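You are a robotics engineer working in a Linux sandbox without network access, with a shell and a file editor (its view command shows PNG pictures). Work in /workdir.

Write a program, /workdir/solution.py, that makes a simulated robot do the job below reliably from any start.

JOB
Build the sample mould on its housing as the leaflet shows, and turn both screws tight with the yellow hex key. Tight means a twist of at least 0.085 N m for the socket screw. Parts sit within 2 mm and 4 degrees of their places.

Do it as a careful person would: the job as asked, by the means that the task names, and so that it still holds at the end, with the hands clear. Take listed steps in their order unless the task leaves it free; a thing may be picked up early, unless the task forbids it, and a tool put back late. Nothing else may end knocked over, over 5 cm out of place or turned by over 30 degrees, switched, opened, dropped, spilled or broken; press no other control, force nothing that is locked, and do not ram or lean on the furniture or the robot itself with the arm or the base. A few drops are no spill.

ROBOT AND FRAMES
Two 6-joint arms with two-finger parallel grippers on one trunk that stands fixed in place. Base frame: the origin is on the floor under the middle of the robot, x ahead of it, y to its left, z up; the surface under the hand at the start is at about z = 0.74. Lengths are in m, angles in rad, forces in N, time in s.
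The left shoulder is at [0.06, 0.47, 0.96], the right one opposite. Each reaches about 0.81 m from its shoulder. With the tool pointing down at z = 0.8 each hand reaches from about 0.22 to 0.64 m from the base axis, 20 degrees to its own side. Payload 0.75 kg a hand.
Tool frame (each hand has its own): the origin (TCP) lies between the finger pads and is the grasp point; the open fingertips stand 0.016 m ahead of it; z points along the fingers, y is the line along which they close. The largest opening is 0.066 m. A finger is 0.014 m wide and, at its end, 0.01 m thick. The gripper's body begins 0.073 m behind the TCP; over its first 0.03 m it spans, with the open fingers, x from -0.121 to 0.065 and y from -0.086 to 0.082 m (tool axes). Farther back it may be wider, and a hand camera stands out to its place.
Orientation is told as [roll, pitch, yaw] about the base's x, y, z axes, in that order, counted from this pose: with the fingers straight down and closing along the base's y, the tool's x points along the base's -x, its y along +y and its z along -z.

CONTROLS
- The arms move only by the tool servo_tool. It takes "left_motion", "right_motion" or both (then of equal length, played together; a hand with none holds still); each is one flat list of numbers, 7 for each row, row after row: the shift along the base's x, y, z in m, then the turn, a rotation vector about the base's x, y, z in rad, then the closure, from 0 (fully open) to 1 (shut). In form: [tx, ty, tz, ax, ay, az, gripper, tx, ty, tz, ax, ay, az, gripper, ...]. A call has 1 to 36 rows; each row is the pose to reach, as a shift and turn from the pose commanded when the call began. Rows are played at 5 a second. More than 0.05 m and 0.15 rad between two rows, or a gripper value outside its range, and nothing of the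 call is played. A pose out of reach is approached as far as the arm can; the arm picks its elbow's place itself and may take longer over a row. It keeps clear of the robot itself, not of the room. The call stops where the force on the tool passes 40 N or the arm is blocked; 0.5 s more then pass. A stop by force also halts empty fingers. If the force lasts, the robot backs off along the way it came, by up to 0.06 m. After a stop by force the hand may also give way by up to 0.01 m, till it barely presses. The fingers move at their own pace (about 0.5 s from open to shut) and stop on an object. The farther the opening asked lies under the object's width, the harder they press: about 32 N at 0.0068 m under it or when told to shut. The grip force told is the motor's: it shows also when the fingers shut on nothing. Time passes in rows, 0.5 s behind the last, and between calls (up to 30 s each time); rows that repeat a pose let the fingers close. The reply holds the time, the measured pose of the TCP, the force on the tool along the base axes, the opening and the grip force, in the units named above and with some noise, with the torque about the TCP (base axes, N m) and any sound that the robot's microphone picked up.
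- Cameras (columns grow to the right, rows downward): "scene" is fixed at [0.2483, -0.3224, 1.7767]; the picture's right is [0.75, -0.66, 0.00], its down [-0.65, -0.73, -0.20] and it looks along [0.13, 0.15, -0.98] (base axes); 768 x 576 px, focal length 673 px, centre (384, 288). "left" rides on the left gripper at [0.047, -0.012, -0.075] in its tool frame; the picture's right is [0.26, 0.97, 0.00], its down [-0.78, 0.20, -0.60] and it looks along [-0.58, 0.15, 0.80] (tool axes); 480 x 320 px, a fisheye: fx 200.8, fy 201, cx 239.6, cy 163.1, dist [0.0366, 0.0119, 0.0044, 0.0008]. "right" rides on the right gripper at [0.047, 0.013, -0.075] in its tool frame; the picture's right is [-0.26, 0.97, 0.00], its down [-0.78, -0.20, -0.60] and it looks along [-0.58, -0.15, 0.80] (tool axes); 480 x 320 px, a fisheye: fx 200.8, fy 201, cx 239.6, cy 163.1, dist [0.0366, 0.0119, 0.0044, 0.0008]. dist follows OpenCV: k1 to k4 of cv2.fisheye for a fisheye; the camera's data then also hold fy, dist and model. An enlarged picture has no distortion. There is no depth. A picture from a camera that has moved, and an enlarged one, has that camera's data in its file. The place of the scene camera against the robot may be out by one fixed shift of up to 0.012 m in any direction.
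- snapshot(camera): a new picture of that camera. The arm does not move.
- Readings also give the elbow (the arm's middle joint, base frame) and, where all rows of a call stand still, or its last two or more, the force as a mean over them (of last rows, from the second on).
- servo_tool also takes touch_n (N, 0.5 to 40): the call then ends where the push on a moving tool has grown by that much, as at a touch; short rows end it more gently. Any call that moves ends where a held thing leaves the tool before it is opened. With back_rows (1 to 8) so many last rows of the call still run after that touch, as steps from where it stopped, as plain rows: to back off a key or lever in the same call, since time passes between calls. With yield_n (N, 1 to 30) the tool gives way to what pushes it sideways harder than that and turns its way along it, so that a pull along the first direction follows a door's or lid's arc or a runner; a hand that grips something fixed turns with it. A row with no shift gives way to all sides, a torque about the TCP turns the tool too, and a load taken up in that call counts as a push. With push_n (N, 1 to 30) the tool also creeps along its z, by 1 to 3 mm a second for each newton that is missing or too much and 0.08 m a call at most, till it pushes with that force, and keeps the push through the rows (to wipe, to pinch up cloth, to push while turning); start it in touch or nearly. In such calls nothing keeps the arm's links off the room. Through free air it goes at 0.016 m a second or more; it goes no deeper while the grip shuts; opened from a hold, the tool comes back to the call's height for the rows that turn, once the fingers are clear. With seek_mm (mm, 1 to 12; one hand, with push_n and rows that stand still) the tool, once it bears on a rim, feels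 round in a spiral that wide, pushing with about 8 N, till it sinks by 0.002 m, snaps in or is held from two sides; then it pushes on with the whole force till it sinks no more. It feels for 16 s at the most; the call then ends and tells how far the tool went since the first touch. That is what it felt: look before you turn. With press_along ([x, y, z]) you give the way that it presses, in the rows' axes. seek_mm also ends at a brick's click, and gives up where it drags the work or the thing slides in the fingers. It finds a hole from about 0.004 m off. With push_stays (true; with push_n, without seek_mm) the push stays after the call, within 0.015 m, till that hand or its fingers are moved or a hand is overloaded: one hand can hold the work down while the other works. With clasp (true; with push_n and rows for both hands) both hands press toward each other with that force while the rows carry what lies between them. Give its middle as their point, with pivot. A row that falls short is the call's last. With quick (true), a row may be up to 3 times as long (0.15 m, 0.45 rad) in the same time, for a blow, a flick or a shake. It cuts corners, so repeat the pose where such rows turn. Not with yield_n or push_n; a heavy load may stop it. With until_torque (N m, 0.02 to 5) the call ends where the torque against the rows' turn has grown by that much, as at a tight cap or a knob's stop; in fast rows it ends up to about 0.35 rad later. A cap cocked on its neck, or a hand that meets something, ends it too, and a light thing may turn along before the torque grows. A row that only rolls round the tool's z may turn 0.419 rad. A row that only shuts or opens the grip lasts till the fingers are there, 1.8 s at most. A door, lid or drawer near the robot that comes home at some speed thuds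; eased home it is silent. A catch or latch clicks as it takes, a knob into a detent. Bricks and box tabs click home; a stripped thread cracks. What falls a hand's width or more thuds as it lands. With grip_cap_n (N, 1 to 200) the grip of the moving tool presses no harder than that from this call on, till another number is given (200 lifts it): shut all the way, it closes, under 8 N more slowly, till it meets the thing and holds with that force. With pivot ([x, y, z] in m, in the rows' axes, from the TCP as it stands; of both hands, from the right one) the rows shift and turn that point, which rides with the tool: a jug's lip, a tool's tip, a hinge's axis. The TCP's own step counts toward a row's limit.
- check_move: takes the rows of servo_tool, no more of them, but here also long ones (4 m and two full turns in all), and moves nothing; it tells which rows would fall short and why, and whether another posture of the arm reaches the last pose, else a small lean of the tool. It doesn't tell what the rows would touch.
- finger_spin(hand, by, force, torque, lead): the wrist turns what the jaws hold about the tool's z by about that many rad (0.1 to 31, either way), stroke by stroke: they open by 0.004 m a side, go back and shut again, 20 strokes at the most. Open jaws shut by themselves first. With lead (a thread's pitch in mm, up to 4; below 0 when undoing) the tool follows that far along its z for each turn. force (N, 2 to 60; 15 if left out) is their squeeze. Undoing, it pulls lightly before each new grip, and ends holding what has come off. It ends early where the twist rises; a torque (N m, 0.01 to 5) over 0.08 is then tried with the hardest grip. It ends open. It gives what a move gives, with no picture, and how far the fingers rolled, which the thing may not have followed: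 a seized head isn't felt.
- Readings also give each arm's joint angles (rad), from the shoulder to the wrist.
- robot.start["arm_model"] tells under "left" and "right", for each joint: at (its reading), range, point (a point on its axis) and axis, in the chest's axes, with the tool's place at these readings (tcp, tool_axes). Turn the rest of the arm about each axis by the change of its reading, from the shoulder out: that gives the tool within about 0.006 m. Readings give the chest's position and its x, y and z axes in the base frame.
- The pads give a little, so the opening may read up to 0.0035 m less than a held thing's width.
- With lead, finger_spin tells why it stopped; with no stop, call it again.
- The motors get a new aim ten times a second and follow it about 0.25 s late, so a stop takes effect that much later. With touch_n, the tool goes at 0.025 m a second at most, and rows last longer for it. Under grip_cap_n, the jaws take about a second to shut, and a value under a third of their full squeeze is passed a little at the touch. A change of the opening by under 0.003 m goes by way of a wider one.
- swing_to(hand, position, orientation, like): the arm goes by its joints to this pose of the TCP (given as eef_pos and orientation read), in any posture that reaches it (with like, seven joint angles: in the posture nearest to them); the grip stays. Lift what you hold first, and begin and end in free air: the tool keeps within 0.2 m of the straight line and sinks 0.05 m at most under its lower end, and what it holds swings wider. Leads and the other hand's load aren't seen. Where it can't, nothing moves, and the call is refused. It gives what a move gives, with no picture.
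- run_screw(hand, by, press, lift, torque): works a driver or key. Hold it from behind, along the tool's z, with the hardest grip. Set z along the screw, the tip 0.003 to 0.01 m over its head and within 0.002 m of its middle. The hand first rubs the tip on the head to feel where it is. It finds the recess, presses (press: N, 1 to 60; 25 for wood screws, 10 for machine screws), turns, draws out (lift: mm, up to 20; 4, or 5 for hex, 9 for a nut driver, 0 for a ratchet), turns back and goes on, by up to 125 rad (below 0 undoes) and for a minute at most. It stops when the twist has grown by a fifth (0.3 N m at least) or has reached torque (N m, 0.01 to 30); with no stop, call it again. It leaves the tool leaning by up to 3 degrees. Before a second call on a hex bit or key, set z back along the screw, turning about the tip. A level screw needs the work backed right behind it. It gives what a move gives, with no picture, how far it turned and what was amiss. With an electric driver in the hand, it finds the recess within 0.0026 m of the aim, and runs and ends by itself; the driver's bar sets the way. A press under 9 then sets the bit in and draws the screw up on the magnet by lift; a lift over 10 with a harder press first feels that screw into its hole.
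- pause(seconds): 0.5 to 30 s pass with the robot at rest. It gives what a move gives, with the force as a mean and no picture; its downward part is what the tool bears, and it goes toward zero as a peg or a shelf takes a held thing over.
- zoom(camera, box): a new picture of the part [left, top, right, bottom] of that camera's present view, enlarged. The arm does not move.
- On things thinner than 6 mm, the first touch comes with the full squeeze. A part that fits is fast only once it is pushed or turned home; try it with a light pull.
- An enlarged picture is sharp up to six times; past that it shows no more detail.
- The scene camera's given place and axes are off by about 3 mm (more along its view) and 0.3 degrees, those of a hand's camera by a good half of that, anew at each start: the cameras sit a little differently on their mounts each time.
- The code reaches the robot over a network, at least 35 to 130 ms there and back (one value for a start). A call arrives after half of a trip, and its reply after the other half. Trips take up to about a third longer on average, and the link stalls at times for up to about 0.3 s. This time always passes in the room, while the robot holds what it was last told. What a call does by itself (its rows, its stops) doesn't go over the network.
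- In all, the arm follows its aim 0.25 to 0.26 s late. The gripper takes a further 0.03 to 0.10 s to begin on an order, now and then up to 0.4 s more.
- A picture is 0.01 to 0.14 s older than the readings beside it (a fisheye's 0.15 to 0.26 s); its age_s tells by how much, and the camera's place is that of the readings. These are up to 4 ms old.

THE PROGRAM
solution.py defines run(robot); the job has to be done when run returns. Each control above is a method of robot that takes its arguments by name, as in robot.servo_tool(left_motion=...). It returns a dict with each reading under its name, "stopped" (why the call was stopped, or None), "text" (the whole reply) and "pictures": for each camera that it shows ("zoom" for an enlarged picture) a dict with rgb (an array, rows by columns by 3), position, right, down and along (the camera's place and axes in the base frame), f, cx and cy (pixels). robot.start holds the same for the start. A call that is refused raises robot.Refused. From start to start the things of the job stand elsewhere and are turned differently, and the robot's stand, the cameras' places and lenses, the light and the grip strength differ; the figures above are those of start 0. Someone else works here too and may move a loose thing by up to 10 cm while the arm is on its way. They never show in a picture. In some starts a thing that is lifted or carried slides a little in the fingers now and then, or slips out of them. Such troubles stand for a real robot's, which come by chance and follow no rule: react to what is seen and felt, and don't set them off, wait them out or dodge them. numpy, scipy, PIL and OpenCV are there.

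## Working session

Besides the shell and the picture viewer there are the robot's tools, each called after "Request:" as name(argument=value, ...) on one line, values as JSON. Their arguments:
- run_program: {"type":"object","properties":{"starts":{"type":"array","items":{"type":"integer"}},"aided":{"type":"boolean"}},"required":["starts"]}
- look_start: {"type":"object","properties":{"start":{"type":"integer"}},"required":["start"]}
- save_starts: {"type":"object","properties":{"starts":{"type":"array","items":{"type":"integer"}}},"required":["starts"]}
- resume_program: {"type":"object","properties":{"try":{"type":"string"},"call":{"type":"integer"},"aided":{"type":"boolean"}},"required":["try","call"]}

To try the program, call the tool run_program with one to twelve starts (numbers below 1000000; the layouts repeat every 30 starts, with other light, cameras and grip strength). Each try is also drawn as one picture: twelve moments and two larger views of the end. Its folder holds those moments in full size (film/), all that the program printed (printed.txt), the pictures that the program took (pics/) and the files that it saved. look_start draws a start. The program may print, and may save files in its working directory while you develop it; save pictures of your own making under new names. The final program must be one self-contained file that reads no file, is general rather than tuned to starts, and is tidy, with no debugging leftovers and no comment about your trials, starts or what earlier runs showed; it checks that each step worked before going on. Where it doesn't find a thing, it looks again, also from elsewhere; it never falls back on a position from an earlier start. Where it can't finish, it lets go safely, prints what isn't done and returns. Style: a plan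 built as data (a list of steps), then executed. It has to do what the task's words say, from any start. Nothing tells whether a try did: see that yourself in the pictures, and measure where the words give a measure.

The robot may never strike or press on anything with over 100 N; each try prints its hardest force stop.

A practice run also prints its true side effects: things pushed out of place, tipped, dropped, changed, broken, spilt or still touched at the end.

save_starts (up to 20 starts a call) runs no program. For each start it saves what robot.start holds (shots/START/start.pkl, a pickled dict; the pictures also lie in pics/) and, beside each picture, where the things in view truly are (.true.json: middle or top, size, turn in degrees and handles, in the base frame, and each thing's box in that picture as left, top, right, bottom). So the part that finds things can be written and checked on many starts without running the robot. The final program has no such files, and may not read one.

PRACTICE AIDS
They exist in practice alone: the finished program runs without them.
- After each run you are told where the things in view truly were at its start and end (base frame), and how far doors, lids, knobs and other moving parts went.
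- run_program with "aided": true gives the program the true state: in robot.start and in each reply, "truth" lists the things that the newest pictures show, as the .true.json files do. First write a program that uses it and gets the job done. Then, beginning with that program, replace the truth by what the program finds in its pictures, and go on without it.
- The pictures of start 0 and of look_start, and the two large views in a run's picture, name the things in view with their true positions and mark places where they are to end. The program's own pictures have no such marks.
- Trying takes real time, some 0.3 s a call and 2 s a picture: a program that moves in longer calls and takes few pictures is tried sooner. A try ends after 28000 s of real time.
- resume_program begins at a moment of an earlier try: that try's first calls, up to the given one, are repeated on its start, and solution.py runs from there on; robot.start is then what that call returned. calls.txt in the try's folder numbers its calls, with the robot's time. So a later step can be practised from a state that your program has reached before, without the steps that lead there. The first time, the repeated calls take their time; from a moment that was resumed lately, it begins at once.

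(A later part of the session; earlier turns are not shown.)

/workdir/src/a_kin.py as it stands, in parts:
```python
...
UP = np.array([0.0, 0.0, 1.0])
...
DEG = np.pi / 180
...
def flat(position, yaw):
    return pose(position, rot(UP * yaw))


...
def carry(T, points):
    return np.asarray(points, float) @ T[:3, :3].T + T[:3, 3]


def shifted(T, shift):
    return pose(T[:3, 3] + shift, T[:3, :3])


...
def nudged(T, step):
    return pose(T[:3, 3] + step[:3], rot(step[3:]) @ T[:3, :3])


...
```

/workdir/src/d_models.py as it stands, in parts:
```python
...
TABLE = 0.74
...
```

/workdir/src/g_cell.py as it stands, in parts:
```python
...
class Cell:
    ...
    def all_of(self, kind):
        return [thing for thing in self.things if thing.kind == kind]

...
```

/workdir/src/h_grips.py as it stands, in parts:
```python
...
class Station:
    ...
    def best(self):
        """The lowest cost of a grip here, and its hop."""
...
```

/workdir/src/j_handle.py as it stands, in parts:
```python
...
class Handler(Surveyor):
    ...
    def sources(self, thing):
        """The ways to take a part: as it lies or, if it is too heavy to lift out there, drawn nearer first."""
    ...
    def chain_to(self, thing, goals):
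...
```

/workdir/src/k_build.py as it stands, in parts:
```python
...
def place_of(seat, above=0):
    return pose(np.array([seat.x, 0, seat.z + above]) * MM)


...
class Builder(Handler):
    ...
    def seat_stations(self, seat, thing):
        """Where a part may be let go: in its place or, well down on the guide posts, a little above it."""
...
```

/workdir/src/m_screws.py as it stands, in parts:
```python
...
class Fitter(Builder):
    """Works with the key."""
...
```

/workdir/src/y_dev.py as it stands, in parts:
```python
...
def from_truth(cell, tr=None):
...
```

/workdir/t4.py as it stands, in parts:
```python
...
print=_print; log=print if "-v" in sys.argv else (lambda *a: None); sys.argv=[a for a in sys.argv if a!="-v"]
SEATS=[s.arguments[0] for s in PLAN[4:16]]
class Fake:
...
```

View /workdir/v/a.png

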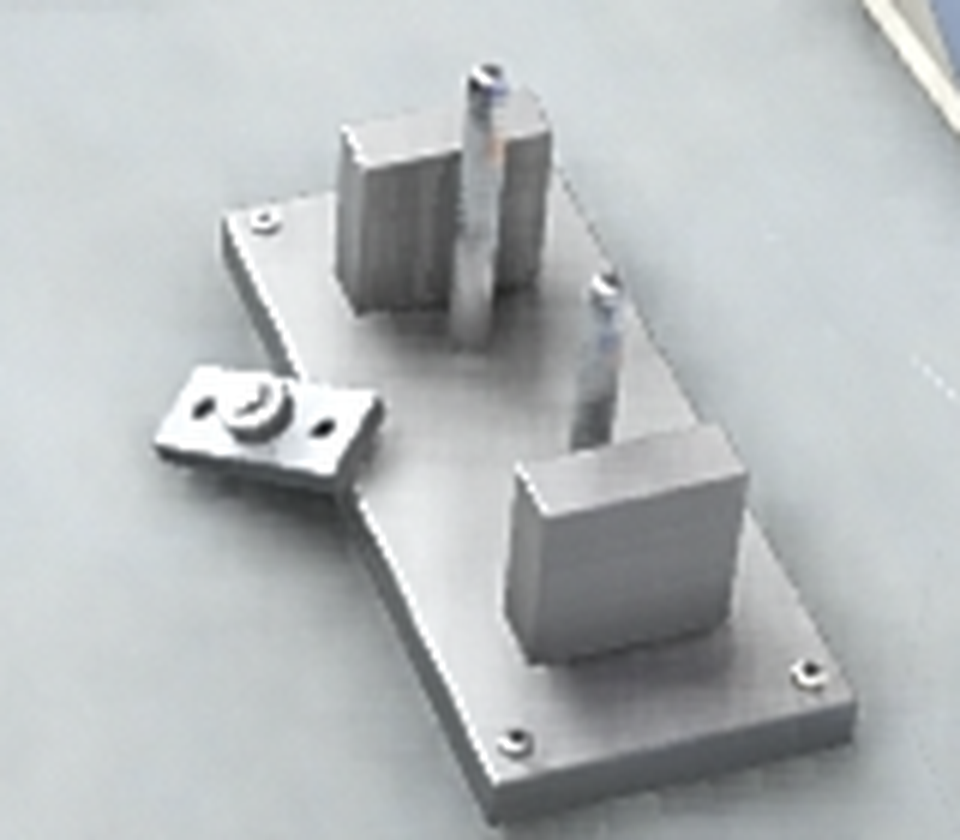

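```bash
cd /workdir && export OMP_NUM_THREADS=1 && cat > u15.py <<'EOF'
from t4 import *
n=15
for tilt,roll in ((24,0),(20,12),(20,-12)):
  cell=Fitter(Fake(n)); from_truth(cell)
  for seat in SEATS:
    th=[t for t in cell.all_of(seat.kind) if t.parent is None]
    if not th: continue
    if seat.kind=='bush':
        b=th[0]
        T=flat((0,0,0),-50*DEG)@nudged(np.eye(4),np.r_[0,0,0,roll*DEG,-tilt*DEG,0])
        T=shifted(T,np.array([0.443,-0.129,0.754])-carry(T,b.shape.middle))
        T=shifted(T,UP*(TABLE-carry(T,b.shape.corners)[:,2].min()))
        b.T=T
        print(b.middle, b.leans)
        for s in cell.sources(b): print('source',s.best()[0])
        c=cell.chain_to(b,cell.seat_stations(seat,b))
        print(c and [(h.arm.side,h.width,round(h.cost,1)) for h in c])
        break
    th[0].parent=cell.housing; th[0].T=place_of(seat)
EOF
python3 u15.py; cat src/g_survey.py; cat src/w_plan.py; cat e21.py
```

```text
[ 0.443  -0.129   0.7542] True
source 2.2810235150979272
[('right', 0.054, np.float64(10.2))]
[ 0.443  -0.129   0.7542] True
source 1.6150989767819688
[('right', 0.026000000000000002, np.float64(9.6))]
[ 0.443  -0.129   0.7542] True
source 4.560656773767377
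[('right', 0.054, np.float64(13.6))]


# ---------------------------------------------------------------- keeping track of the things

FOUND = 0.68
IN_STAND = spread_of((1, 1, 0.3), (1.5, 1.5, 2))


class Surveyor(Cell):
    """Finds the things, at first and whenever one has gone astray."""

    def __init__(self, robot):
        super().__init__(robot)
        self.letdowns, self.scanned, self.stocked, self.fruitless = [], None, False, Counter()

    @property
    def area(self):
        if not self.all_of('housing'):
            return (0.3, 1.0), (-0.5, 0.45)
        return np.maximum(self.housing.middle[:2, None] + BENCH, [[PLATFORM.corners[:, 0].max()], [-np.inf]])

    def missing(self):
        return [kind for kind, sort in SORTS.items() for _ in range(sort.count - len(self.all_of(kind)))]

    def forget(self, thing):
        self.things.remove(thing)
        self.letdowns.append((thing.kind, thing.middle))

    def scan(self):
        """The scene camera's whole view, pieced together from enlarged pictures."""
        whole = self.robot.snapshot(camera='scene')['pictures']['scene']
        rgb = cv2.resize(np.asarray(whole['rgb'])[..., :3], None, fx=4, fy=4, interpolation=cv2.INTER_CUBIC)
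        height, width = np.array(rgb.shape[:2]) // 4
        for row, column in product(range(4), repeat=2):
            box = [int(v) // 4 for v in (column * width, row * height, (column + 1) * width, (row + 1) * height)]
            tile = np.asarray(self.robot.zoom(camera='scene', box=box)['pictures']['zoom']['rgb'])[..., :3]
            tile = cv2.resize(tile, (int(width), int(height)))
            part = rgb[row * height:(row + 1) * height, column * width:(column + 1) * width]
            part[:] = np.clip(tile * np.median((part[::8, ::8] + 1.0) / (tile[::8, ::8] + 1.0)), 0, 255)
        picture = dict(rgb=rgb, f=4 * whole['f'], cx=4 * whole['cx'], cy=4 * whole['cy'])
        return View(picture, self.scene, self.screens() + [(PLATFORM, np.eye(4))])

    def lay(self, thing, T):
        """Take up a new pose for a part that may have tumbled."""
        T = face_up(thing.kind, T)
        flat_down = lies_flat(thing.kind, T)
        thing.T = levelled(thing.kind, T) if flat_down else T
        self.belief.enter(thing, spread_of((5, 5, 0.05), (0.1, 0.1, 3), T[:3, :3].T) if flat_down else spread_of(4, 3))

    def enrol(self, kind, T, fallen):
        gap_below = carry(T, SHAPES[kind].corners)[:, 2].min() - TABLE
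        lying = kind in ROUND and tilt_of(T) > 0.2 and abs(gap_below) < 4 * MM
        unsure = not lying and (tilt_of(T) > 0.1 or kind in BERTHS)
        T = lain_down(kind, T) if lying else shifted(T, -UP * gap_below * (abs(gap_below) < 3 * MM))
        thing = self.add(kind, T, spread_of((20, 20, 0.05 + 0.5 * unsure), (0.05 + 2 * unsure, 0.05 + 2 * unsure, 4), T[:3, :3].T))
        if fallen:
            self.lay(thing, T)
        if kind == 'key' and tilt_of(T) < 0.2 and self.all_of('key stand'):
            thing.parent = self.all_of('key stand')[0]
            thing.T = flat(UP * 4 * MM, yaw_of(inv(thing.parent.world) @ T))
            self.belief.enter(thing, IN_STAND)
        return thing

    def likeliest(self, search, kind, fallen):
        """The best guess at a missing thing. From afar, places that have let a close look down count less."""
        letdowns = [at for other, at in self.letdowns if other == kind and search.view.node is self.scene]
        options = [(worth - sum(0.25 for at in letdowns if norm(at - carry(T, SHAPES[kind].middle)) < 0.015), T, fallen)
                   for worth, T in search.find(kind, self.things, fallen)]
        best = max(options + [(0, None, fallen)], key=lambda option: option[0])
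        log('seek', kind, fallen, np.round(sorted([o[0] for o in options])[::-1][:3], 2), None if best[1] is None else (np.round(best[1][:3, 3], 3), round(yaw_of(best[1]) / DEG), round(tilt_of(best[1]) / DEG)))
        return best

    def seek(self, view, area=None):
        """Search a view for the things that are missing. After fruitless searches a fainter likeness will do."""
        search, known = Search(view, self.area if area is None else area), len(self.things)
        for kind in self.missing():
            search.area = self.area if area is None else area
            best = self.likeliest(search, kind, False)
            if kind in BLOCKS and best[0] < (1.0 if self.stocked else FOUND):
                best = max(best, self.likeliest(search, kind, True), key=lambda option: option[0])
            if best[0] > FOUND - 0.05 * min(self.fruitless[kind], 3):
                self.enrol(kind, *best[1:])
        if len(self.things) > known:
            self.belief.absorb(self.belief.fit([search.coarse], self.sights(), self.things).fine((4, 3)))

    def check_loose(self, view):
        """Forget the things that this view should show and doesn't; were there any?"""
        known = len(self.things)
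        for thing in [t for t in self.things if t.kind == 'leaflet' or t.parent is None and not t.fixed]:
            fit = self.belief.fit([view.around(thing.corners, 30)], [thing], self.things).run()
            fit.undo()
            if fit.seen.get(thing, 0) > 60 and fit.quality() < 0.4:
                self.things.remove(thing)
        return len(self.things) < known

    def survey(self):
        for arm in self.arms:
            self.park(arm)
        earlier, self.scanned = self.scanned, self.scan()
        if self.missing():
            self.seek(self.scanned)
        if earlier and self.check_loose(self.scanned):
            self.seek(self.scanned)
        self.look_round(['housing'])

    def unseen(self, points):
        view = self.scanned
        return ~(view.inside(view.project(points)[0], 40) & view.clear(points, self.things))

    def hover_over(self, marks):
        """Aim the nearer hand's camera at these marks, from high enough to miss unknown things; return its arm or None."""
        arm = min(self.arms, key=lambda arm: norm(arm.chain.shoulder - marks.mean(0)))
        self.park(arm.other)
        T = self.vantage(arm, marks, [], TABLE + 0.1)
        if T is None:
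            return None
        self.travel(arm, T)
        arm.mishaps.append(T)
        return arm

    def look_at(self, point):
        """Search the table round a point with a hand's camera."""
        marks = point + box_corners((-0.08, 0, 0.08), (-0.08, 0, 0.08), (0,))
        arm = self.hover_over(marks)
        if arm:
            view = self.hand_view(arm, np.vstack([marks, marks + UP * 0.05]), 15)
            self.study([view], self.sights())
            self.seek(view, np.clip(point[:2, None] + np.array([-0.11, 0.11]), *np.transpose(self.area)[..., None]))

    def look_round(self, wanted):
        """Look for what is wanted and missing: where it was last thought to be, then where the scene camera can't see."""
        (x0, x1), (y0, y1) = self.area
        points = box_corners(np.linspace(x0 + 0.07, x1 - 0.2, 3), np.linspace(y0 + 0.08, y1 - 0.08, 7), (TABLE,))
        around = box_corners(np.linspace(-0.07, 0.07, 5), np.linspace(-0.07, 0.07, 5), (0.01,))
        lost = [at * [1, 1, 0] + UP * TABLE for kind, at in self.letdowns[::-1] if kind in wanted and kind in self.missing()]
        for point in lost[:2] + sorted(points, key=lambda point: -self.unseen(point + around).mean()):
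            if set(wanted) & set(self.missing()):
                self.look_at(point)

    def take_stock(self):
        """Look for every thing, and make sure of those that the job cannot start without."""
        self.stocked = True
        self.look_round(SORTS)
        lacking = [kind for kind in self.missing() if kind in FURNITURE + ('key',)]
        if lacking:
            raise Trouble('not to be seen: ' + ', '.join(lacking))

    def find(self, kind):
        """Make sure that the things of this kind are known. Those that were hidden may show by now."""
        if self.missing():
            self.survey()
            self.look_round([kind])
            self.fruitless[kind] += kind in self.missing()


# ---------------------------------------------------------------- the plan

Step = namedtuple('Step', 'title action arguments')
GOES = 8

PLAN = [
    Step('survey the table', Fitter.survey, ()),
    Step('get to know the left arm', Fitter.calibrate, ('left',)),
    Step('get to know the right arm', Fitter.calibrate, ('right',)),
    Step('find every part', Fitter.take_stock, ()),
    Step('mount the ejector plate', Fitter.mount, (Seat('ejector plate', 0, 16, (104,), 0.8),)),
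    Step('stand the first ejector pin', Fitter.mount, (Seat('pin', -13, 20.5, (26,), 0.2),)),
    Step('stand the second ejector pin', Fitter.mount, (Seat('pin', 13, 20.5, (26,), 0.2),)),
    Step('mount the retainer plate', Fitter.mount, (Seat('retainer plate', 0, 26, (104, 91), 0.8),)),
    Step('mount the first return spring', Fitter.mount, (Seat('spring', -38, 36, (104,), 0.8),)),
    Step('mount the second return spring', Fitter.mount, (Seat('spring', 38, 36, (104,), 0.8),)),
    Step('mount the core plate', Fitter.mount, (Seat('core plate', 0, 66, (104, 91), 0.8),)),
    Step('set the core insert in', Fitter.mount, (Seat('insert', 0, 78, (91, 86), 0.3),)),
    Step('mount the cavity plate', Fitter.mount, (Seat('cavity plate', 0, 86, (104, 94), 0.8),)),
    Step('set the sprue bush in', Fitter.mount, (Seat('bush', 0, 94.5, (106,), 0.2),)),
    Step('set the first screw in', Fitter.mount, (Seat('screw', -18, 106, (113.7,), 0.3),)),
    Step('set the second screw in', Fitter.mount, (Seat('screw', 18, 106, (113.7,), 0.3),)),
    Step('tighten the first screw', Fitter.tighten, (0,)),
    Step('tighten the second screw', Fitter.tighten, (1,)),
    Step('put the key back', Fitter.return_key, ()),
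    Step('take the hands away', Fitter.clear_hands, ()),
]


def carry_out(fitter, step):
    """Try a step; after trouble, recover and try again. Did it work?"""
    for go in range(GOES):
        try:
            if go:
                fitter.recover()
            step.action(fitter, *step.arguments)
            return True
        except (Trouble, LookupError, ValueError, fitter.robot.Refused) as trouble:
            print(f'Trouble at "{step.title}": {trouble}')
    return False


def run(robot):
    fitter = Fitter(robot)
    for number, step in enumerate(PLAN):
        if not carry_out(fitter, step):
            with suppress(Trouble, LookupError, ValueError, robot.Refused):
                fitter.clear_hands()
            print('Not done:', '; '.join(left.title for left in PLAN[number:]))
            return
    print('The mould is built and both screws are tight.')


import re
START = int(re.search(r'start(\d+)', os.getcwd())[1])
DROPS = {'ejector plate': 3, 'retainer plate': 2, 'core plate': 2} if START >= 900 else {}
RNG = np.random.default_rng(START); FORCED = [False]
_follow = Arm.follow
def follow(s, path, **k):
    if s.held and DROPS.get(s.held.kind, 0) > 0 and len(path) >= 7 and RNG.random() < .85:
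        DROPS[s.held.kind] -= 1; cut = int(RNG.integers(1, len(path) - 1)); c = s.commands_for(path)[0][:cut + 2]; o = s.opening
        log('FORCED DROP', s.held.kind, cut, len(path)); FORCED[0] = True
        s.play(c, [o] * cut + [min(s.width + .005, WIDEST)] * 2); log('   at', np.round(s.held.middle, 3)); s.play([s.command] * 3, [o] * 3)
        raise Trouble('forced')
    return _follow(s, path, **k)
Arm.follow = follow
def _carry_out(fitter, step):
    go = left = 0
    while left < GOES:
        try:
            if go: fitter.recover()
            go += 1; step.action(fitter, *step.arguments); return True
        except (Trouble, LookupError, ValueError, fitter.robot.Refused) as trouble:
            if isinstance(trouble, (LookupError, ValueError)): log('EXC', traceback.format_exc())
            go += 1; log('PRINT Trouble', step.title, trouble); left = 0 if FORCED[0] else left + 1
            if not FORCED[0]: _print(CALLS[0], step.title, str(trouble)[:60])
            FORCED[0] = False; checkpoint(fitter, f'trouble{CALLS[0]}'); dump()
    return False
def drop_key(f, dx, dy):
    key = f.the_key(); hop = Station(f.arms, 'key', key.world, f.obstacles([key], 0), 0.056, (16, 8), grips=HANDLE_GRIPS).best()[1]
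    f.key_yaws.append(yaw_of(key.T)); f.pick(key, hop); a = hop.arm
    f.travel(a, shifted(a.T, (f.housing.middle + [dx, dy, 0] - key.middle) * [1, 1, 0] + UP * 0.04))
    log('FORCED DROP key'); a.play([a.command] * 2, [0.03] * 2); a.play([a.command] * 3, [0.01] * 3) if 0 else None; f.let_go(a); f.recover()
if DROPS: PLAN = PLAN[:4] + [Step('drop key', drop_key, (-.02, -.2)), Step('key back', Fitter.return_key, ())] + PLAN[4:11]; BUDGET[0] = 1700
```

Request:
run_program(starts=[25,26,27,28,29,45,50,54,907])

```text
start 25: the program ran to its end; ended at 5167 s after 3501 calls; force stops 0; side effects: md key is still touched; picture: runs/033_start25/film.png
truly, at the start (base frame, m): ejector plate middle [0.271, 0.092, 0.745], turned 165.0 degrees; retainer plate middle [0.466, 0.135, 0.745], turned 90.0 degrees; core plate middle [0.593, 0.161, 0.75], turned 48.0 degrees; core insert middle [0.325, -0.2, 0.748], turned 29.0 degrees; cavity plate middle [0.478, -0.547, 0.75], turned 154.0 degrees; sprue bush middle [0.567, -0.325, 0.753], turned 89.0 degrees; ejector pin middle [0.28, 0.005, 0.78], turned -90.0 degrees; return spring middle [0.324, 0.186, 0.754], turned 153.0 degrees; ejector pin middle [0.28, -0.032, 0.78], turned -90.0 degrees; return spring middle [0.579, -0.157, 0.754], turned -32.0 degrees; socket screw middle [0.245, -0.319, 0.75], turned -51.0 degrees
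truly, at the end (base frame, m): ejector plate middle [0.45, -0.2, 0.761], turned -90.0 degrees; retainer plate middle [0.45, -0.2, 0.771], turned 90.0 degrees; core plate middle [0.45, -0.2, 0.816], turned -90.0 degrees; core insert middle [0.45, -0.2, 0.826], turned 90.0 degrees; cavity plate middle [0.45, -0.2, 0.836], turned -90.0 degrees; sprue bush middle [0.45, -0.2, 0.848], turned -91.0 degrees; ejector pin middle [0.45, -0.187, 0.796], turned -104.0 degrees; return spring middle [0.45, -0.161, 0.79], turned -176.0 degrees; ejector pin middle [0.45, -0.213, 0.796], turned 76.0 degrees; return spring middle [0.45, -0.238, 0.79], turned -152.0 degrees; socket screw middle [0.45, -0.218, 0.85], turned -5.0 degrees; socket screw middle [0.45, -0.182, 0.855], turned 132.0 degrees; t-handle hex key middle [0.464, -0.231, 0.911], turned 133.0 degrees; leaflet middle [0.723, -0.208, 0.873], turned -91.0 degrees
85 mount the ejector plate the ejector plate is not where it was
1626 tighten the first screw the screw does not get tight
2320 tighten the first screw the screw does not get tight
2665 tighten the first screw SVD did not converge
3139 tighten the first screw the screw does not get tight
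over budget
calls 3501 time 5167 cpu 914

start 26: the program ran to its end; ended at 1314 s after 887 calls; force stops 0; side effects: none; picture: runs/033_start26/film.png
truly, at the start (base frame, m): ejector plate middle [0.448, -0.046, 0.745], turned 3.0 degrees; retainer plate middle [0.412, 0.181, 0.745], turned 129.0 degrees; core plate middle [0.632, 0.105, 0.75], turned -159.0 degrees; core insert middle [0.332, -0.291, 0.748], turned -178.0 degrees; cavity plate middle [0.61, -0.545, 0.75], turned 4.0 degrees; sprue bush middle [0.465, -0.401, 0.753], turned 91.0 degrees; ejector pin middle [0.33, 0.005, 0.78], turned -90.0 degrees; return spring middle [0.408, -0.225, 0.754], turned -109.0 degrees; ejector pin middle [0.33, -0.032, 0.78], turned -90.0 degrees; return spring middle [0.355, 0.089, 0.754], turned 34.0 degrees; socket screw middle [0.277, -0.272, 0.75], turned 42.0 degrees; socket screw middle [0.613, -0.448, 0.75], turned 134.0 degrees; t-handle hex key middle [0.42, -0.58, 0.796], turned -90.0 degrees; leaflet middle [0.775, -0.282, 0.873], turned -88.0 degrees
truly, at the end (base frame, m): ejector plate middle [0.5, -0.2, 0.761], turned 90.0 degrees; retainer plate middle [0.5, -0.2, 0.771], turned -90.0 degrees; core plate middle [0.665, 0.112, 0.75], turned -160.0 degrees; core insert middle [0.332, -0.291, 0.748], turned -178.0 degrees; cavity plate middle [0.61, -0.545, 0.75], turned 4.0 degrees; sprue bush middle [0.465, -0.401, 0.753], turned 91.0 degrees; ejector pin middle [0.5, -0.187, 0.796], turned -90.0 degrees; return spring middle [0.5, -0.238, 0.79], turned 162.0 degrees; ejector pin middle [0.5, -0.213, 0.796], turned 77.0 degrees; return spring middle [0.5, -0.162, 0.79], turned 34.0 degrees; socket screw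 middle [0.277, -0.272, 0.75], turned 42.0 degrees; socket screw middle [0.613, -0.448, 0.75], turned 134.0 degrees; t-handle hex key middle [0.42, -0.58, 0.796], turned -90.0 degrees
83 mount the ejector plate the ejector plate has left the right hand
214 stand the first ejector pin the pin is not where it was
655 mount the core plate no grip leads the core plate to its place
677 mount the core plate no grip leads the core plate to its place
705 mount the core plate the core plate is not where it was
728 mount the core plate the core plate is not where it was
749 mount the core plate the core plate is not where it was
770 mount the core plate the core plate is not where it was
811 mount the core plate no grip leads the core plate to its place
885 mount the core plate the core plate is not where it was
Not done: mount the core plate; set the core insert in; mount the cavity plate; set the sprue bush in; set the
calls 887 time 1314 cpu 578

start 27: the program ran to its end; ended at 602 s after 398 calls; force stops 0; side effects: none; picture: runs/033_start27/film.png
truly, at the start (base frame, m): ejector plate middle [0.602, 0.037, 0.745], turned -175.0 degrees; retainer plate middle [0.383, 0.244, 0.745], turned -149.0 degrees; core plate middle [0.591, 0.208, 0.75], turned -176.0 degrees; core insert middle [0.638, -0.246, 0.748], turned -24.0 degrees; cavity plate middle [0.554, -0.399, 0.75], turned -50.0 degrees; sprue bush middle [0.414, -0.233, 0.753], turned -125.0 degrees; ejector pin middle [0.38, 0.055, 0.78], turned -90.0 degrees; return spring middle [0.514, -0.029, 0.754], turned 159.0 degrees; ejector pin middle [0.38, 0.018, 0.78], turned -90.0 degrees; return spring middle [0.365, 0.235, 0.764], turned -50.0 degrees; socket screw middle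 [0.499, -0.287, 0.75], turned 63.0 degrees; socket screw middle [0.292, -0.292, 0.75], turned -87.0 degrees
truly, at the end (base frame, m): ejector plate middle [0.629, 0.032, 0.745], turned -169.0 degrees; retainer plate middle [0.383, 0.244, 0.745], turned -149.0 degrees; core plate middle [0.591, 0.208, 0.75], turned -176.0 degrees; core insert middle [0.638, -0.246, 0.748], turned -24.0 degrees; cavity plate middle [0.554, -0.399, 0.75], turned -50.0 degrees; sprue bush middle [0.414, -0.233, 0.753], turned -125.0 degrees; ejector pin middle [0.38, 0.055, 0.78], turned -90.0 degrees; return spring middle [0.404, -0.345, 0.754], turned -140.0 degrees; ejector pin middle [0.38, 0.018, 0.78], turned -90.0 degrees; return spring middle [0.365, 0.235, 0.764], turned -50.0 degrees; socket screw middle [0.499, -0.287, 0.75], turned 63.0 degrees; socket screw middle [0.292, -0.292, 0.75], turned -87.0 degrees; t-handle hex key middle [0.47, -0.53, 0.796], turned -90.0 degrees
80 mount the ejector plate the ejector plate is not where it was
147 mount the ejector plate no grip leads the ejector plate to its place
189 mount the ejector plate no grip leads the ejector plate to its place
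230 mount the ejector plate no grip leads the ejector plate to its place
271 mount the ejector plate no grip leads the ejector plate to its place
312 mount the ejector plate no grip leads the ejector plate to its place
356 mount the ejector plate no grip leads the ejector plate to its place
397 mount the ejector plate no grip leads the ejector plate to its place
Not done: mount the ejector plate; stand the first ejector pin; stand the second ejector pin; mount the retain
calls 398 time 602 cpu 355

start 28: the program ran to its end; ended at 1870 s after 1406 calls; force stops 0; side effects: none; picture: runs/033_start28/film.png
truly, at the start (base frame, m): ejector plate middle [0.286, -0.2, 0.745], turned 151.0 degrees; retainer plate middle [0.374, 0.006, 0.745], turned -121.0 degrees; core plate middle [0.515, 0.057, 0.75], turned 115.0 degrees; core insert middle [0.333, -0.32, 0.748], turned -19.0 degrees; cavity plate middle [0.486, -0.434, 0.75], turned -42.0 degrees; sprue bush middle [0.25, -0.293, 0.753], turned -74.0 degrees; ejector pin middle [0.28, 0.005, 0.78], turned -90.0 degrees; return spring middle [0.289, 0.212, 0.754], turned 48.0 degrees; ejector pin middle [0.28, -0.032, 0.78], turned -90.0 degrees; return spring middle [0.541, -0.166, 0.754], turned -147.0 degrees; socket screw middle [0.386, -0.256, 0.75], turned 170.0 degrees; socket screw middle [0.199, -0.385, 0.75], turned -18.0 degrees; t-handle hex key middle [0.37, -0.58, 0.796], turned -90.0 degrees; leaflet middle [0.725, -0.097, 0.873], turned -77.0 degrees
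truly, at the end (base frame, m): ejector plate middle [0.45, -0.2, 0.761], turned 90.0 degrees; retainer plate middle [0.45, -0.2, 0.771], turned 90.0 degrees; core plate middle [0.45, -0.2, 0.816], turned 90.0 degrees; core insert middle [0.45, -0.2, 0.826], turned -90.0 degrees; cavity plate middle [0.45, -0.2, 0.836], turned -90.0 degrees; sprue bush middle [0.45, -0.2, 0.848], turned 90.0 degrees; ejector pin middle [0.45, -0.187, 0.796], turned -104.0 degrees; return spring middle [0.451, -0.162, 0.79], turned 154.0 degrees; ejector pin middle [0.45, -0.213, 0.796], turned 48.0 degrees; socket screw middle [0.45, -0.218, 0.85], turned -148.0 degrees; socket screw middle [0.45, -0.182, 0.85], turned -127.0 degrees; t-handle hex key middle [0.37, -0.58, 0.796], turned -90.0 degrees
888 set the second screw in the screw is not seen where it should be
1105 tighten the first screw the key has slid in the fingers
The mould is built and both screws are tight.
calls 1406 time 1870 cpu 387

start 29: the program ran to its end; ended at 2260 s after 1534 calls; force stops 0; side effects: none; picture: runs/033_start29/film.png
truly, at the start (base frame, m): ejector plate middle [0.32, 0.276, 0.745], turned -71.0 degrees; retainer plate middle [0.457, 0.233, 0.745], turned 56.0 degrees; core plate middle [0.518, 0.042, 0.75], turned 21.0 degrees; core insert middle [0.699, -0.343, 0.748], turned -132.0 degrees; cavity plate middle [0.541, -0.546, 0.75], turned -104.0 degrees; sprue bush middle [0.395, -0.257, 0.753], turned -52.0 degrees; ejector pin middle [0.33, 0.055, 0.78], turned -90.0 degrees; return spring middle [0.446, 0.186, 0.764], turned 5.0 degrees; ejector pin middle [0.33, 0.018, 0.78], turned -90.0 degrees; return spring middle [0.492, -0.353, 0.754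], turned 73.0 degrees; socket screw middle [0.561, -0.402, 0.75], turned 150.0 degrees; socket screw middle [0.59, -0.294, 0.75], turned 7.0 degrees; t-handle hex key middle [0.42, -0.53, 0.796], turned -90.0 degrees
truly, at the end (base frame, m): ejector plate middle [0.5, -0.15, 0.761], turned 90.0 degrees; retainer plate middle [0.5, -0.15, 0.771], turned -90.0 degrees; core plate middle [0.5, -0.15, 0.816], turned -90.0 degrees; core insert middle [0.5, -0.15, 0.826], turned -90.0 degrees; cavity plate middle [0.5, -0.15, 0.836], turned -90.0 degrees; sprue bush middle [0.5, -0.15, 0.848], turned 90.0 degrees; ejector pin middle [0.5, -0.137, 0.796], turned -59.0 degrees; return spring middle [0.5, -0.111, 0.79], turned 37.0 degrees; ejector pin middle [0.5, -0.163, 0.796], turned -120.0 degrees; return spring middle [0.501, -0.188, 0.79], turned 14.0 degrees; socket screw middle [0.5, -0.168, 0.85], turned -86.0 degrees; socket screw middle [0.5, -0.132, 0.85], turned -163.0 degrees
The mould is built and both screws are tight.
calls 1534 time 2260 cpu 495

start 45: the program ran to its end; ended at 2111 s after 1623 calls; force stops 0; side effects: none; picture: runs/033_start45/film.png
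truly, at the start (base frame, m): ejector plate middle [0.331, 0.138, 0.745], turned -138.0 degrees; retainer plate middle [0.32, 0.306, 0.745], turned 39.0 degrees; core plate middle [0.477, 0.119, 0.75], turned -177.0 degrees; core insert middle [0.602, -0.268, 0.748], turned 30.0 degrees; cavity plate middle [0.555, -0.421, 0.75], turned -38.0 degrees; sprue bush middle [0.443, -0.129, 0.754], turned -50.0 degrees; ejector pin middle [0.33, 0.055, 0.78], turned -90.0 degrees; return spring middle [0.588, 0.104, 0.754], turned 179.0 degrees; ejector pin middle [0.33, 0.018, 0.78], turned -90.0 degrees; return spring middle [0.32, 0.274, 0.764], turned -69.0 degrees; socket screw middle [0.509, -0.296, 0.75], turned -136.0 degrees; socket screw middle [0.442, -0.274, 0.75], turned -106.0 degrees; t-handle hex key middle [0.42, -0.53, 0.796], turned -90.0 degrees
truly, at the end (base frame, m): ejector plate middle [0.5, -0.15, 0.761], turned -90.0 degrees; retainer plate middle [0.5, -0.15, 0.771], turned 90.0 degrees; core plate middle [0.5, -0.15, 0.816], turned 90.0 degrees; cavity plate middle [0.5, -0.15, 0.836], turned 90.0 degrees; sprue bush middle [0.5, -0.15, 0.848], turned 90.0 degrees; ejector pin middle [0.5, -0.137, 0.796], turned -57.0 degrees; return spring middle [0.5, -0.188, 0.79], turned 119.0 degrees; ejector pin middle [0.5, -0.163, 0.796], turned -121.0 degrees; return spring middle [0.5, -0.111, 0.79], turned -54.0 degrees; socket screw middle [0.5, -0.168, 0.85], turned -58.0 degrees; socket screw middle [0.5, -0.132, 0.85], turned -147.0 degrees; t-handle hex key middle [0.421, -0.53, 0.796], turned -91.0 degrees
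343 mount the retainer plate the retainer plate is not where it was
The mould is built and both screws are tight.
calls 1623 time 2111 cpu 472

start 50: the program ran to its end; ended at 1687 s after 1270 calls; force stops 0; side effects: none; picture: runs/033_start50/film.png
truly, at the start (base frame, m): ejector plate middle [0.332, -0.262, 0.745], turned 34.0 degrees; retainer plate middle [0.337, 0.101, 0.745], turned 101.0 degrees; core plate middle [0.582, -0.048, 0.75], turned 86.0 degrees; core insert middle [0.592, -0.179, 0.748], turned -41.0 degrees; cavity plate middle [0.636, -0.603, 0.75], turned -39.0 degrees; sprue bush middle [0.616, -0.364, 0.753], turned 101.0 degrees; ejector pin middle [0.33, -0.045, 0.78], turned -90.0 degrees; return spring middle [0.35, -0.408, 0.754], turned 45.0 degrees; ejector pin middle [0.33, -0.082, 0.78], turned -90.0 degrees; return spring middle [0.353, 0.108, 0.764], turned -161.0 degrees; socket screw middle [0.432, -0.532, 0.75], turned -114.0 degrees; socket screw middle [0.245, -0.532, 0.75], turned 35.0 degrees
truly, at the end (base frame, m): ejector plate middle [0.5, -0.25, 0.761], turned -90.0 degrees; retainer plate middle [0.5, -0.25, 0.771], turned 90.0 degrees; core plate middle [0.5, -0.25, 0.816], turned 90.0 degrees; cavity plate middle [0.5, -0.25, 0.836], turned 89.0 degrees; sprue bush middle [0.5, -0.25, 0.848], turned 89.0 degrees; ejector pin middle [0.5, -0.237, 0.796], turned -91.0 degrees; ejector pin middle [0.5, -0.263, 0.796], turned 75.0 degrees; return spring middle [0.5, -0.212, 0.79], turned 62.0 degrees; socket screw middle [0.5, -0.268, 0.85], turned 85.0 degrees; socket screw middle [0.5, -0.232, 0.85], turned 55.0 degrees; t-handle hex key middle [0.42, -0.63, 0.796],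 turned -90.0 degrees
The mould is built and both screws are tight.
calls 1270 time 1687 cpu 327

start 54: the program ran to its end; ended at 2490 s after 1628 calls; force stops 0; side effects: none; picture: runs/033_start54/film.png
truly, at the start (base frame, m): ejector plate middle [0.261, 0.174, 0.745], turned -111.0 degrees; retainer plate middle [0.356, 0.01, 0.745], turned 8.0 degrees; core plate middle [0.507, 0.094, 0.75], turned 84.0 degrees; core insert middle [0.379, -0.345, 0.748], turned 67.0 degrees; cavity plate middle [0.548, -0.324, 0.75], turned -109.0 degrees; sprue bush middle [0.245, -0.233, 0.753], turned -86.0 degrees; ejector pin middle [0.28, 0.005, 0.78], turned -90.0 degrees; return spring middle [0.322, -0.103, 0.75], turned -90.0 degrees; ejector pin middle [0.28, -0.032, 0.78], turned -90.0 degrees; return spring middle [0.539, -0.113, 0.754], turned -25.0 degrees; socket screw middle [0.198, -0.451, 0.75], turned -113.0 degrees; socket screw middle [0.403, -0.6, 0.75], turned 77.0 degrees; t-handle hex key middle [0.37, -0.58, 0.796], turned -90.0 degrees; leaflet middle [0.759, -0.091, 0.873], turned -83.0 degrees
truly, at the end (base frame, m): ejector plate middle [0.45, -0.2, 0.761], turned -90.0 degrees; retainer plate middle [0.45, -0.2, 0.771], turned 90.0 degrees; core plate middle [0.45, -0.2, 0.816], turned 90.0 degrees; core insert middle [0.45, -0.199, 0.826], turned 90.0 degrees; cavity plate middle [0.45, -0.2, 0.836], turned -90.0 degrees; sprue bush middle [0.45, -0.199, 0.848], turned 90.0 degrees; ejector pin middle [0.45, -0.187, 0.796], turned -105.0 degrees; return spring middle [0.45, -0.163, 0.79], turned -44.0 degrees; ejector pin middle [0.45, -0.213, 0.796], turned 136.0 degrees; socket screw middle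 [0.198, -0.451, 0.75], turned -113.0 degrees; socket screw middle [0.45, -0.218, 0.855], turned -27.0 degrees; t-handle hex key middle [0.37, -0.58, 0.796], turned -90.0 degrees
1238 set the second screw in the screw is not where it was
1289 set the second screw in the screw is not where it was
1310 set the second screw in the screw is not where it was
1396 set the second screw in the screw is not where it was
1505 set the second screw in no screw is to be seen
1528 set the second screw in the screw is not where it was
1589 set the second screw in the screw is not where it was
1627 set the second screw in the screw is not where it was
Not done: set the second screw in; tighten the first screw; tighten the second screw; put the key back; take t
calls 1628 time 2490 cpu 787

start 907: the program ran to its end; ended at 1785 s after 729 calls; force stops 0; side effects: none; picture: runs/033_start907/film.png
truly, at the start (base frame, m): ejector plate middle [0.381, 0.148, 0.745], turned 171.0 degrees; retainer plate middle [0.538, 0.056, 0.745], turned 8.0 degrees; core plate middle [0.459, -0.06, 0.75], turned 175.0 degrees; core insert middle [0.526, -0.421, 0.748], turned -114.0 degrees; cavity plate middle [0.519, -0.548, 0.75], turned 149.0 degrees; sprue bush middle [0.272, -0.633, 0.753], turned -67.0 degrees; ejector pin middle [0.33, -0.045, 0.78], turned -90.0 degrees; return spring middle [0.435, -0.402, 0.754], turned 164.0 degrees; ejector pin middle [0.33, -0.082, 0.78], turned -90.0 degrees; return spring middle [0.289, -0.194, 0.754], turned 110.0 degrees; socket screw middle [0.379, -0.431, 0.75], turned 111.0 degrees; socket screw middle [0.513, -0.651, 0.75], turned -168.0 degrees; t-handle hex key middle [0.42, -0.63, 0.796], turned -90.0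 degrees
truly, at the end (base frame, m): ejector plate middle [0.381, 0.148, 0.745], turned 171.0 degrees; retainer plate middle [0.538, 0.056, 0.745], turned 8.0 degrees; core plate middle [0.459, -0.06, 0.75], turned 175.0 degrees; core insert middle [0.526, -0.421, 0.748], turned -115.0 degrees; cavity plate middle [0.519, -0.549, 0.75], turned 150.0 degrees; sprue bush middle [0.272, -0.633, 0.753], turned -67.0 degrees; ejector pin middle [0.33, -0.045, 0.78], turned -90.0 degrees; return spring middle [0.435, -0.402, 0.754], turned 164.0 degrees; ejector pin middle [0.33, -0.082, 0.78], turned -90.0 degrees; return spring middle [0.289, -0.194, 0.754], turned 110.0 degrees; socket screw middle [0.379, -0.431, 0.75], turned 111.0 degrees; socket screw middle [0.513, -0.651, 0.75], turned -168.0 degrees
120 key back the key is not where it was
235 key back the key is not to be seen
348 key back the key is not to be seen
462 key back the key is not to be seen
574 key back the key is not to be seen
636 key back the key is not where it was
683 key back the key is not where it was
728 key back the key is not where it was
Not done: key back; mount the ejector plate; stand the first ejector pin; stand the second ejector pin; mount 
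calls 729 time 1785 cpu 847
```

```bash
cd /workdir; for r in runs/033_*; do echo $r $(stat -c '%y' $r/log.txt | cut -c12-19) $(ls -tr --time-style=+%H:%M:%S -l $r/ov | sed -n 2p | awk '{print $6}') $(wc -l < $r/calls.txt); done; cat lg.py kl2.py
```

```text
runs/033_start25 04:18:06 00:43:30 3501
runs/033_start26 01:27:27 00:43:27 887
runs/033_start27 01:08:20 00:43:16 398
runs/033_start28 02:08:15 00:42:36 1406
runs/033_start29 02:02:44 00:42:46 1534
runs/033_start45 02:02:13 00:42:27 1623
runs/033_start50 01:46:48 00:43:59 1270
runs/033_start54 01:58:39 00:43:28 1628
runs/033_start907 01:34:26 00:42:40 729
import sys,re
# compact log view: lg.py run [from_call [to_call]] [-l] 
a=[x for x in sys.argv[1:] if not x.startswith('-')]; full='-l' in sys.argv; nofit='-n' in sys.argv
lo=int(a[1]) if len(a)>1 else 0; hi=int(a[2]) if len(a)>2 else 1e9
buf=[]
def flush():
    if buf: print('   lower',' '.join(buf)); buf.clear()
for l in open(f'/workdir/runs/{a[0]}/log.txt'):
    m=re.match(r'\[(\d+) ',l)
    if m and not lo<=int(m.group(1))<=hi: continue
    if ' lower ' in l and not full:
        v=[float(x) for x in re.findall(r'-?\d+\.?\d*',l.split('lower')[1])]
        buf.append(f'{v[0]:.1f}({(v[1]**2+v[2]**2)**.5:.1f})'); continue
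    if ' fit ' in l:
        if nofit: continue
        if not full:
            l=re.sub(r"\['(\d+)_.*?\]",r'',l); h,_,t=l.partition('|'); l=h[:75]+'|'+t
    flush(); print(re.sub(r' +',' ',l.rstrip())[:230])
flush()
import sys,re
lo=int(sys.argv[2]); hi=int(sys.argv[3]) if len(sys.argv)>3 else 1e9
for l in open(f'/workdir/runs/{sys.argv[1]}/log.txt'):
    m=re.match(r'\[(\d+) (\d+)s\] (.*)',l)
    if not m or not lo<=int(m[1])<=hi or ' fit ' in l: continue
    t=m[3]; f=lambda k:[float(x) for x in re.findall(r'-?\d+\.?\d*',re.search(k+r' \[(.*?)\]',t)[1])]
    if ' tip ' in t:
        tip,lag,w=f('tip'),f('lag'),f(' w')
        print(m[1],t.split(' tip')[0],f"r{(tip[0]**2+tip[1]**2)**.5:.1f} z{tip[2]:.1f}",'yaw',re.search(r'yaw (\S+)',t)[1],f'lag6 {lag[5]:.0f} tz {w[5]} w',re.search(r'width (\S+)',t)[1],'left',t.split('left')[1].strip())
    elif 'truth' in t: print('     ',re.findall(r'\], (-?\d+)\.0, \[(\S+),',t))
    else: print(m[1],t[:150])
```

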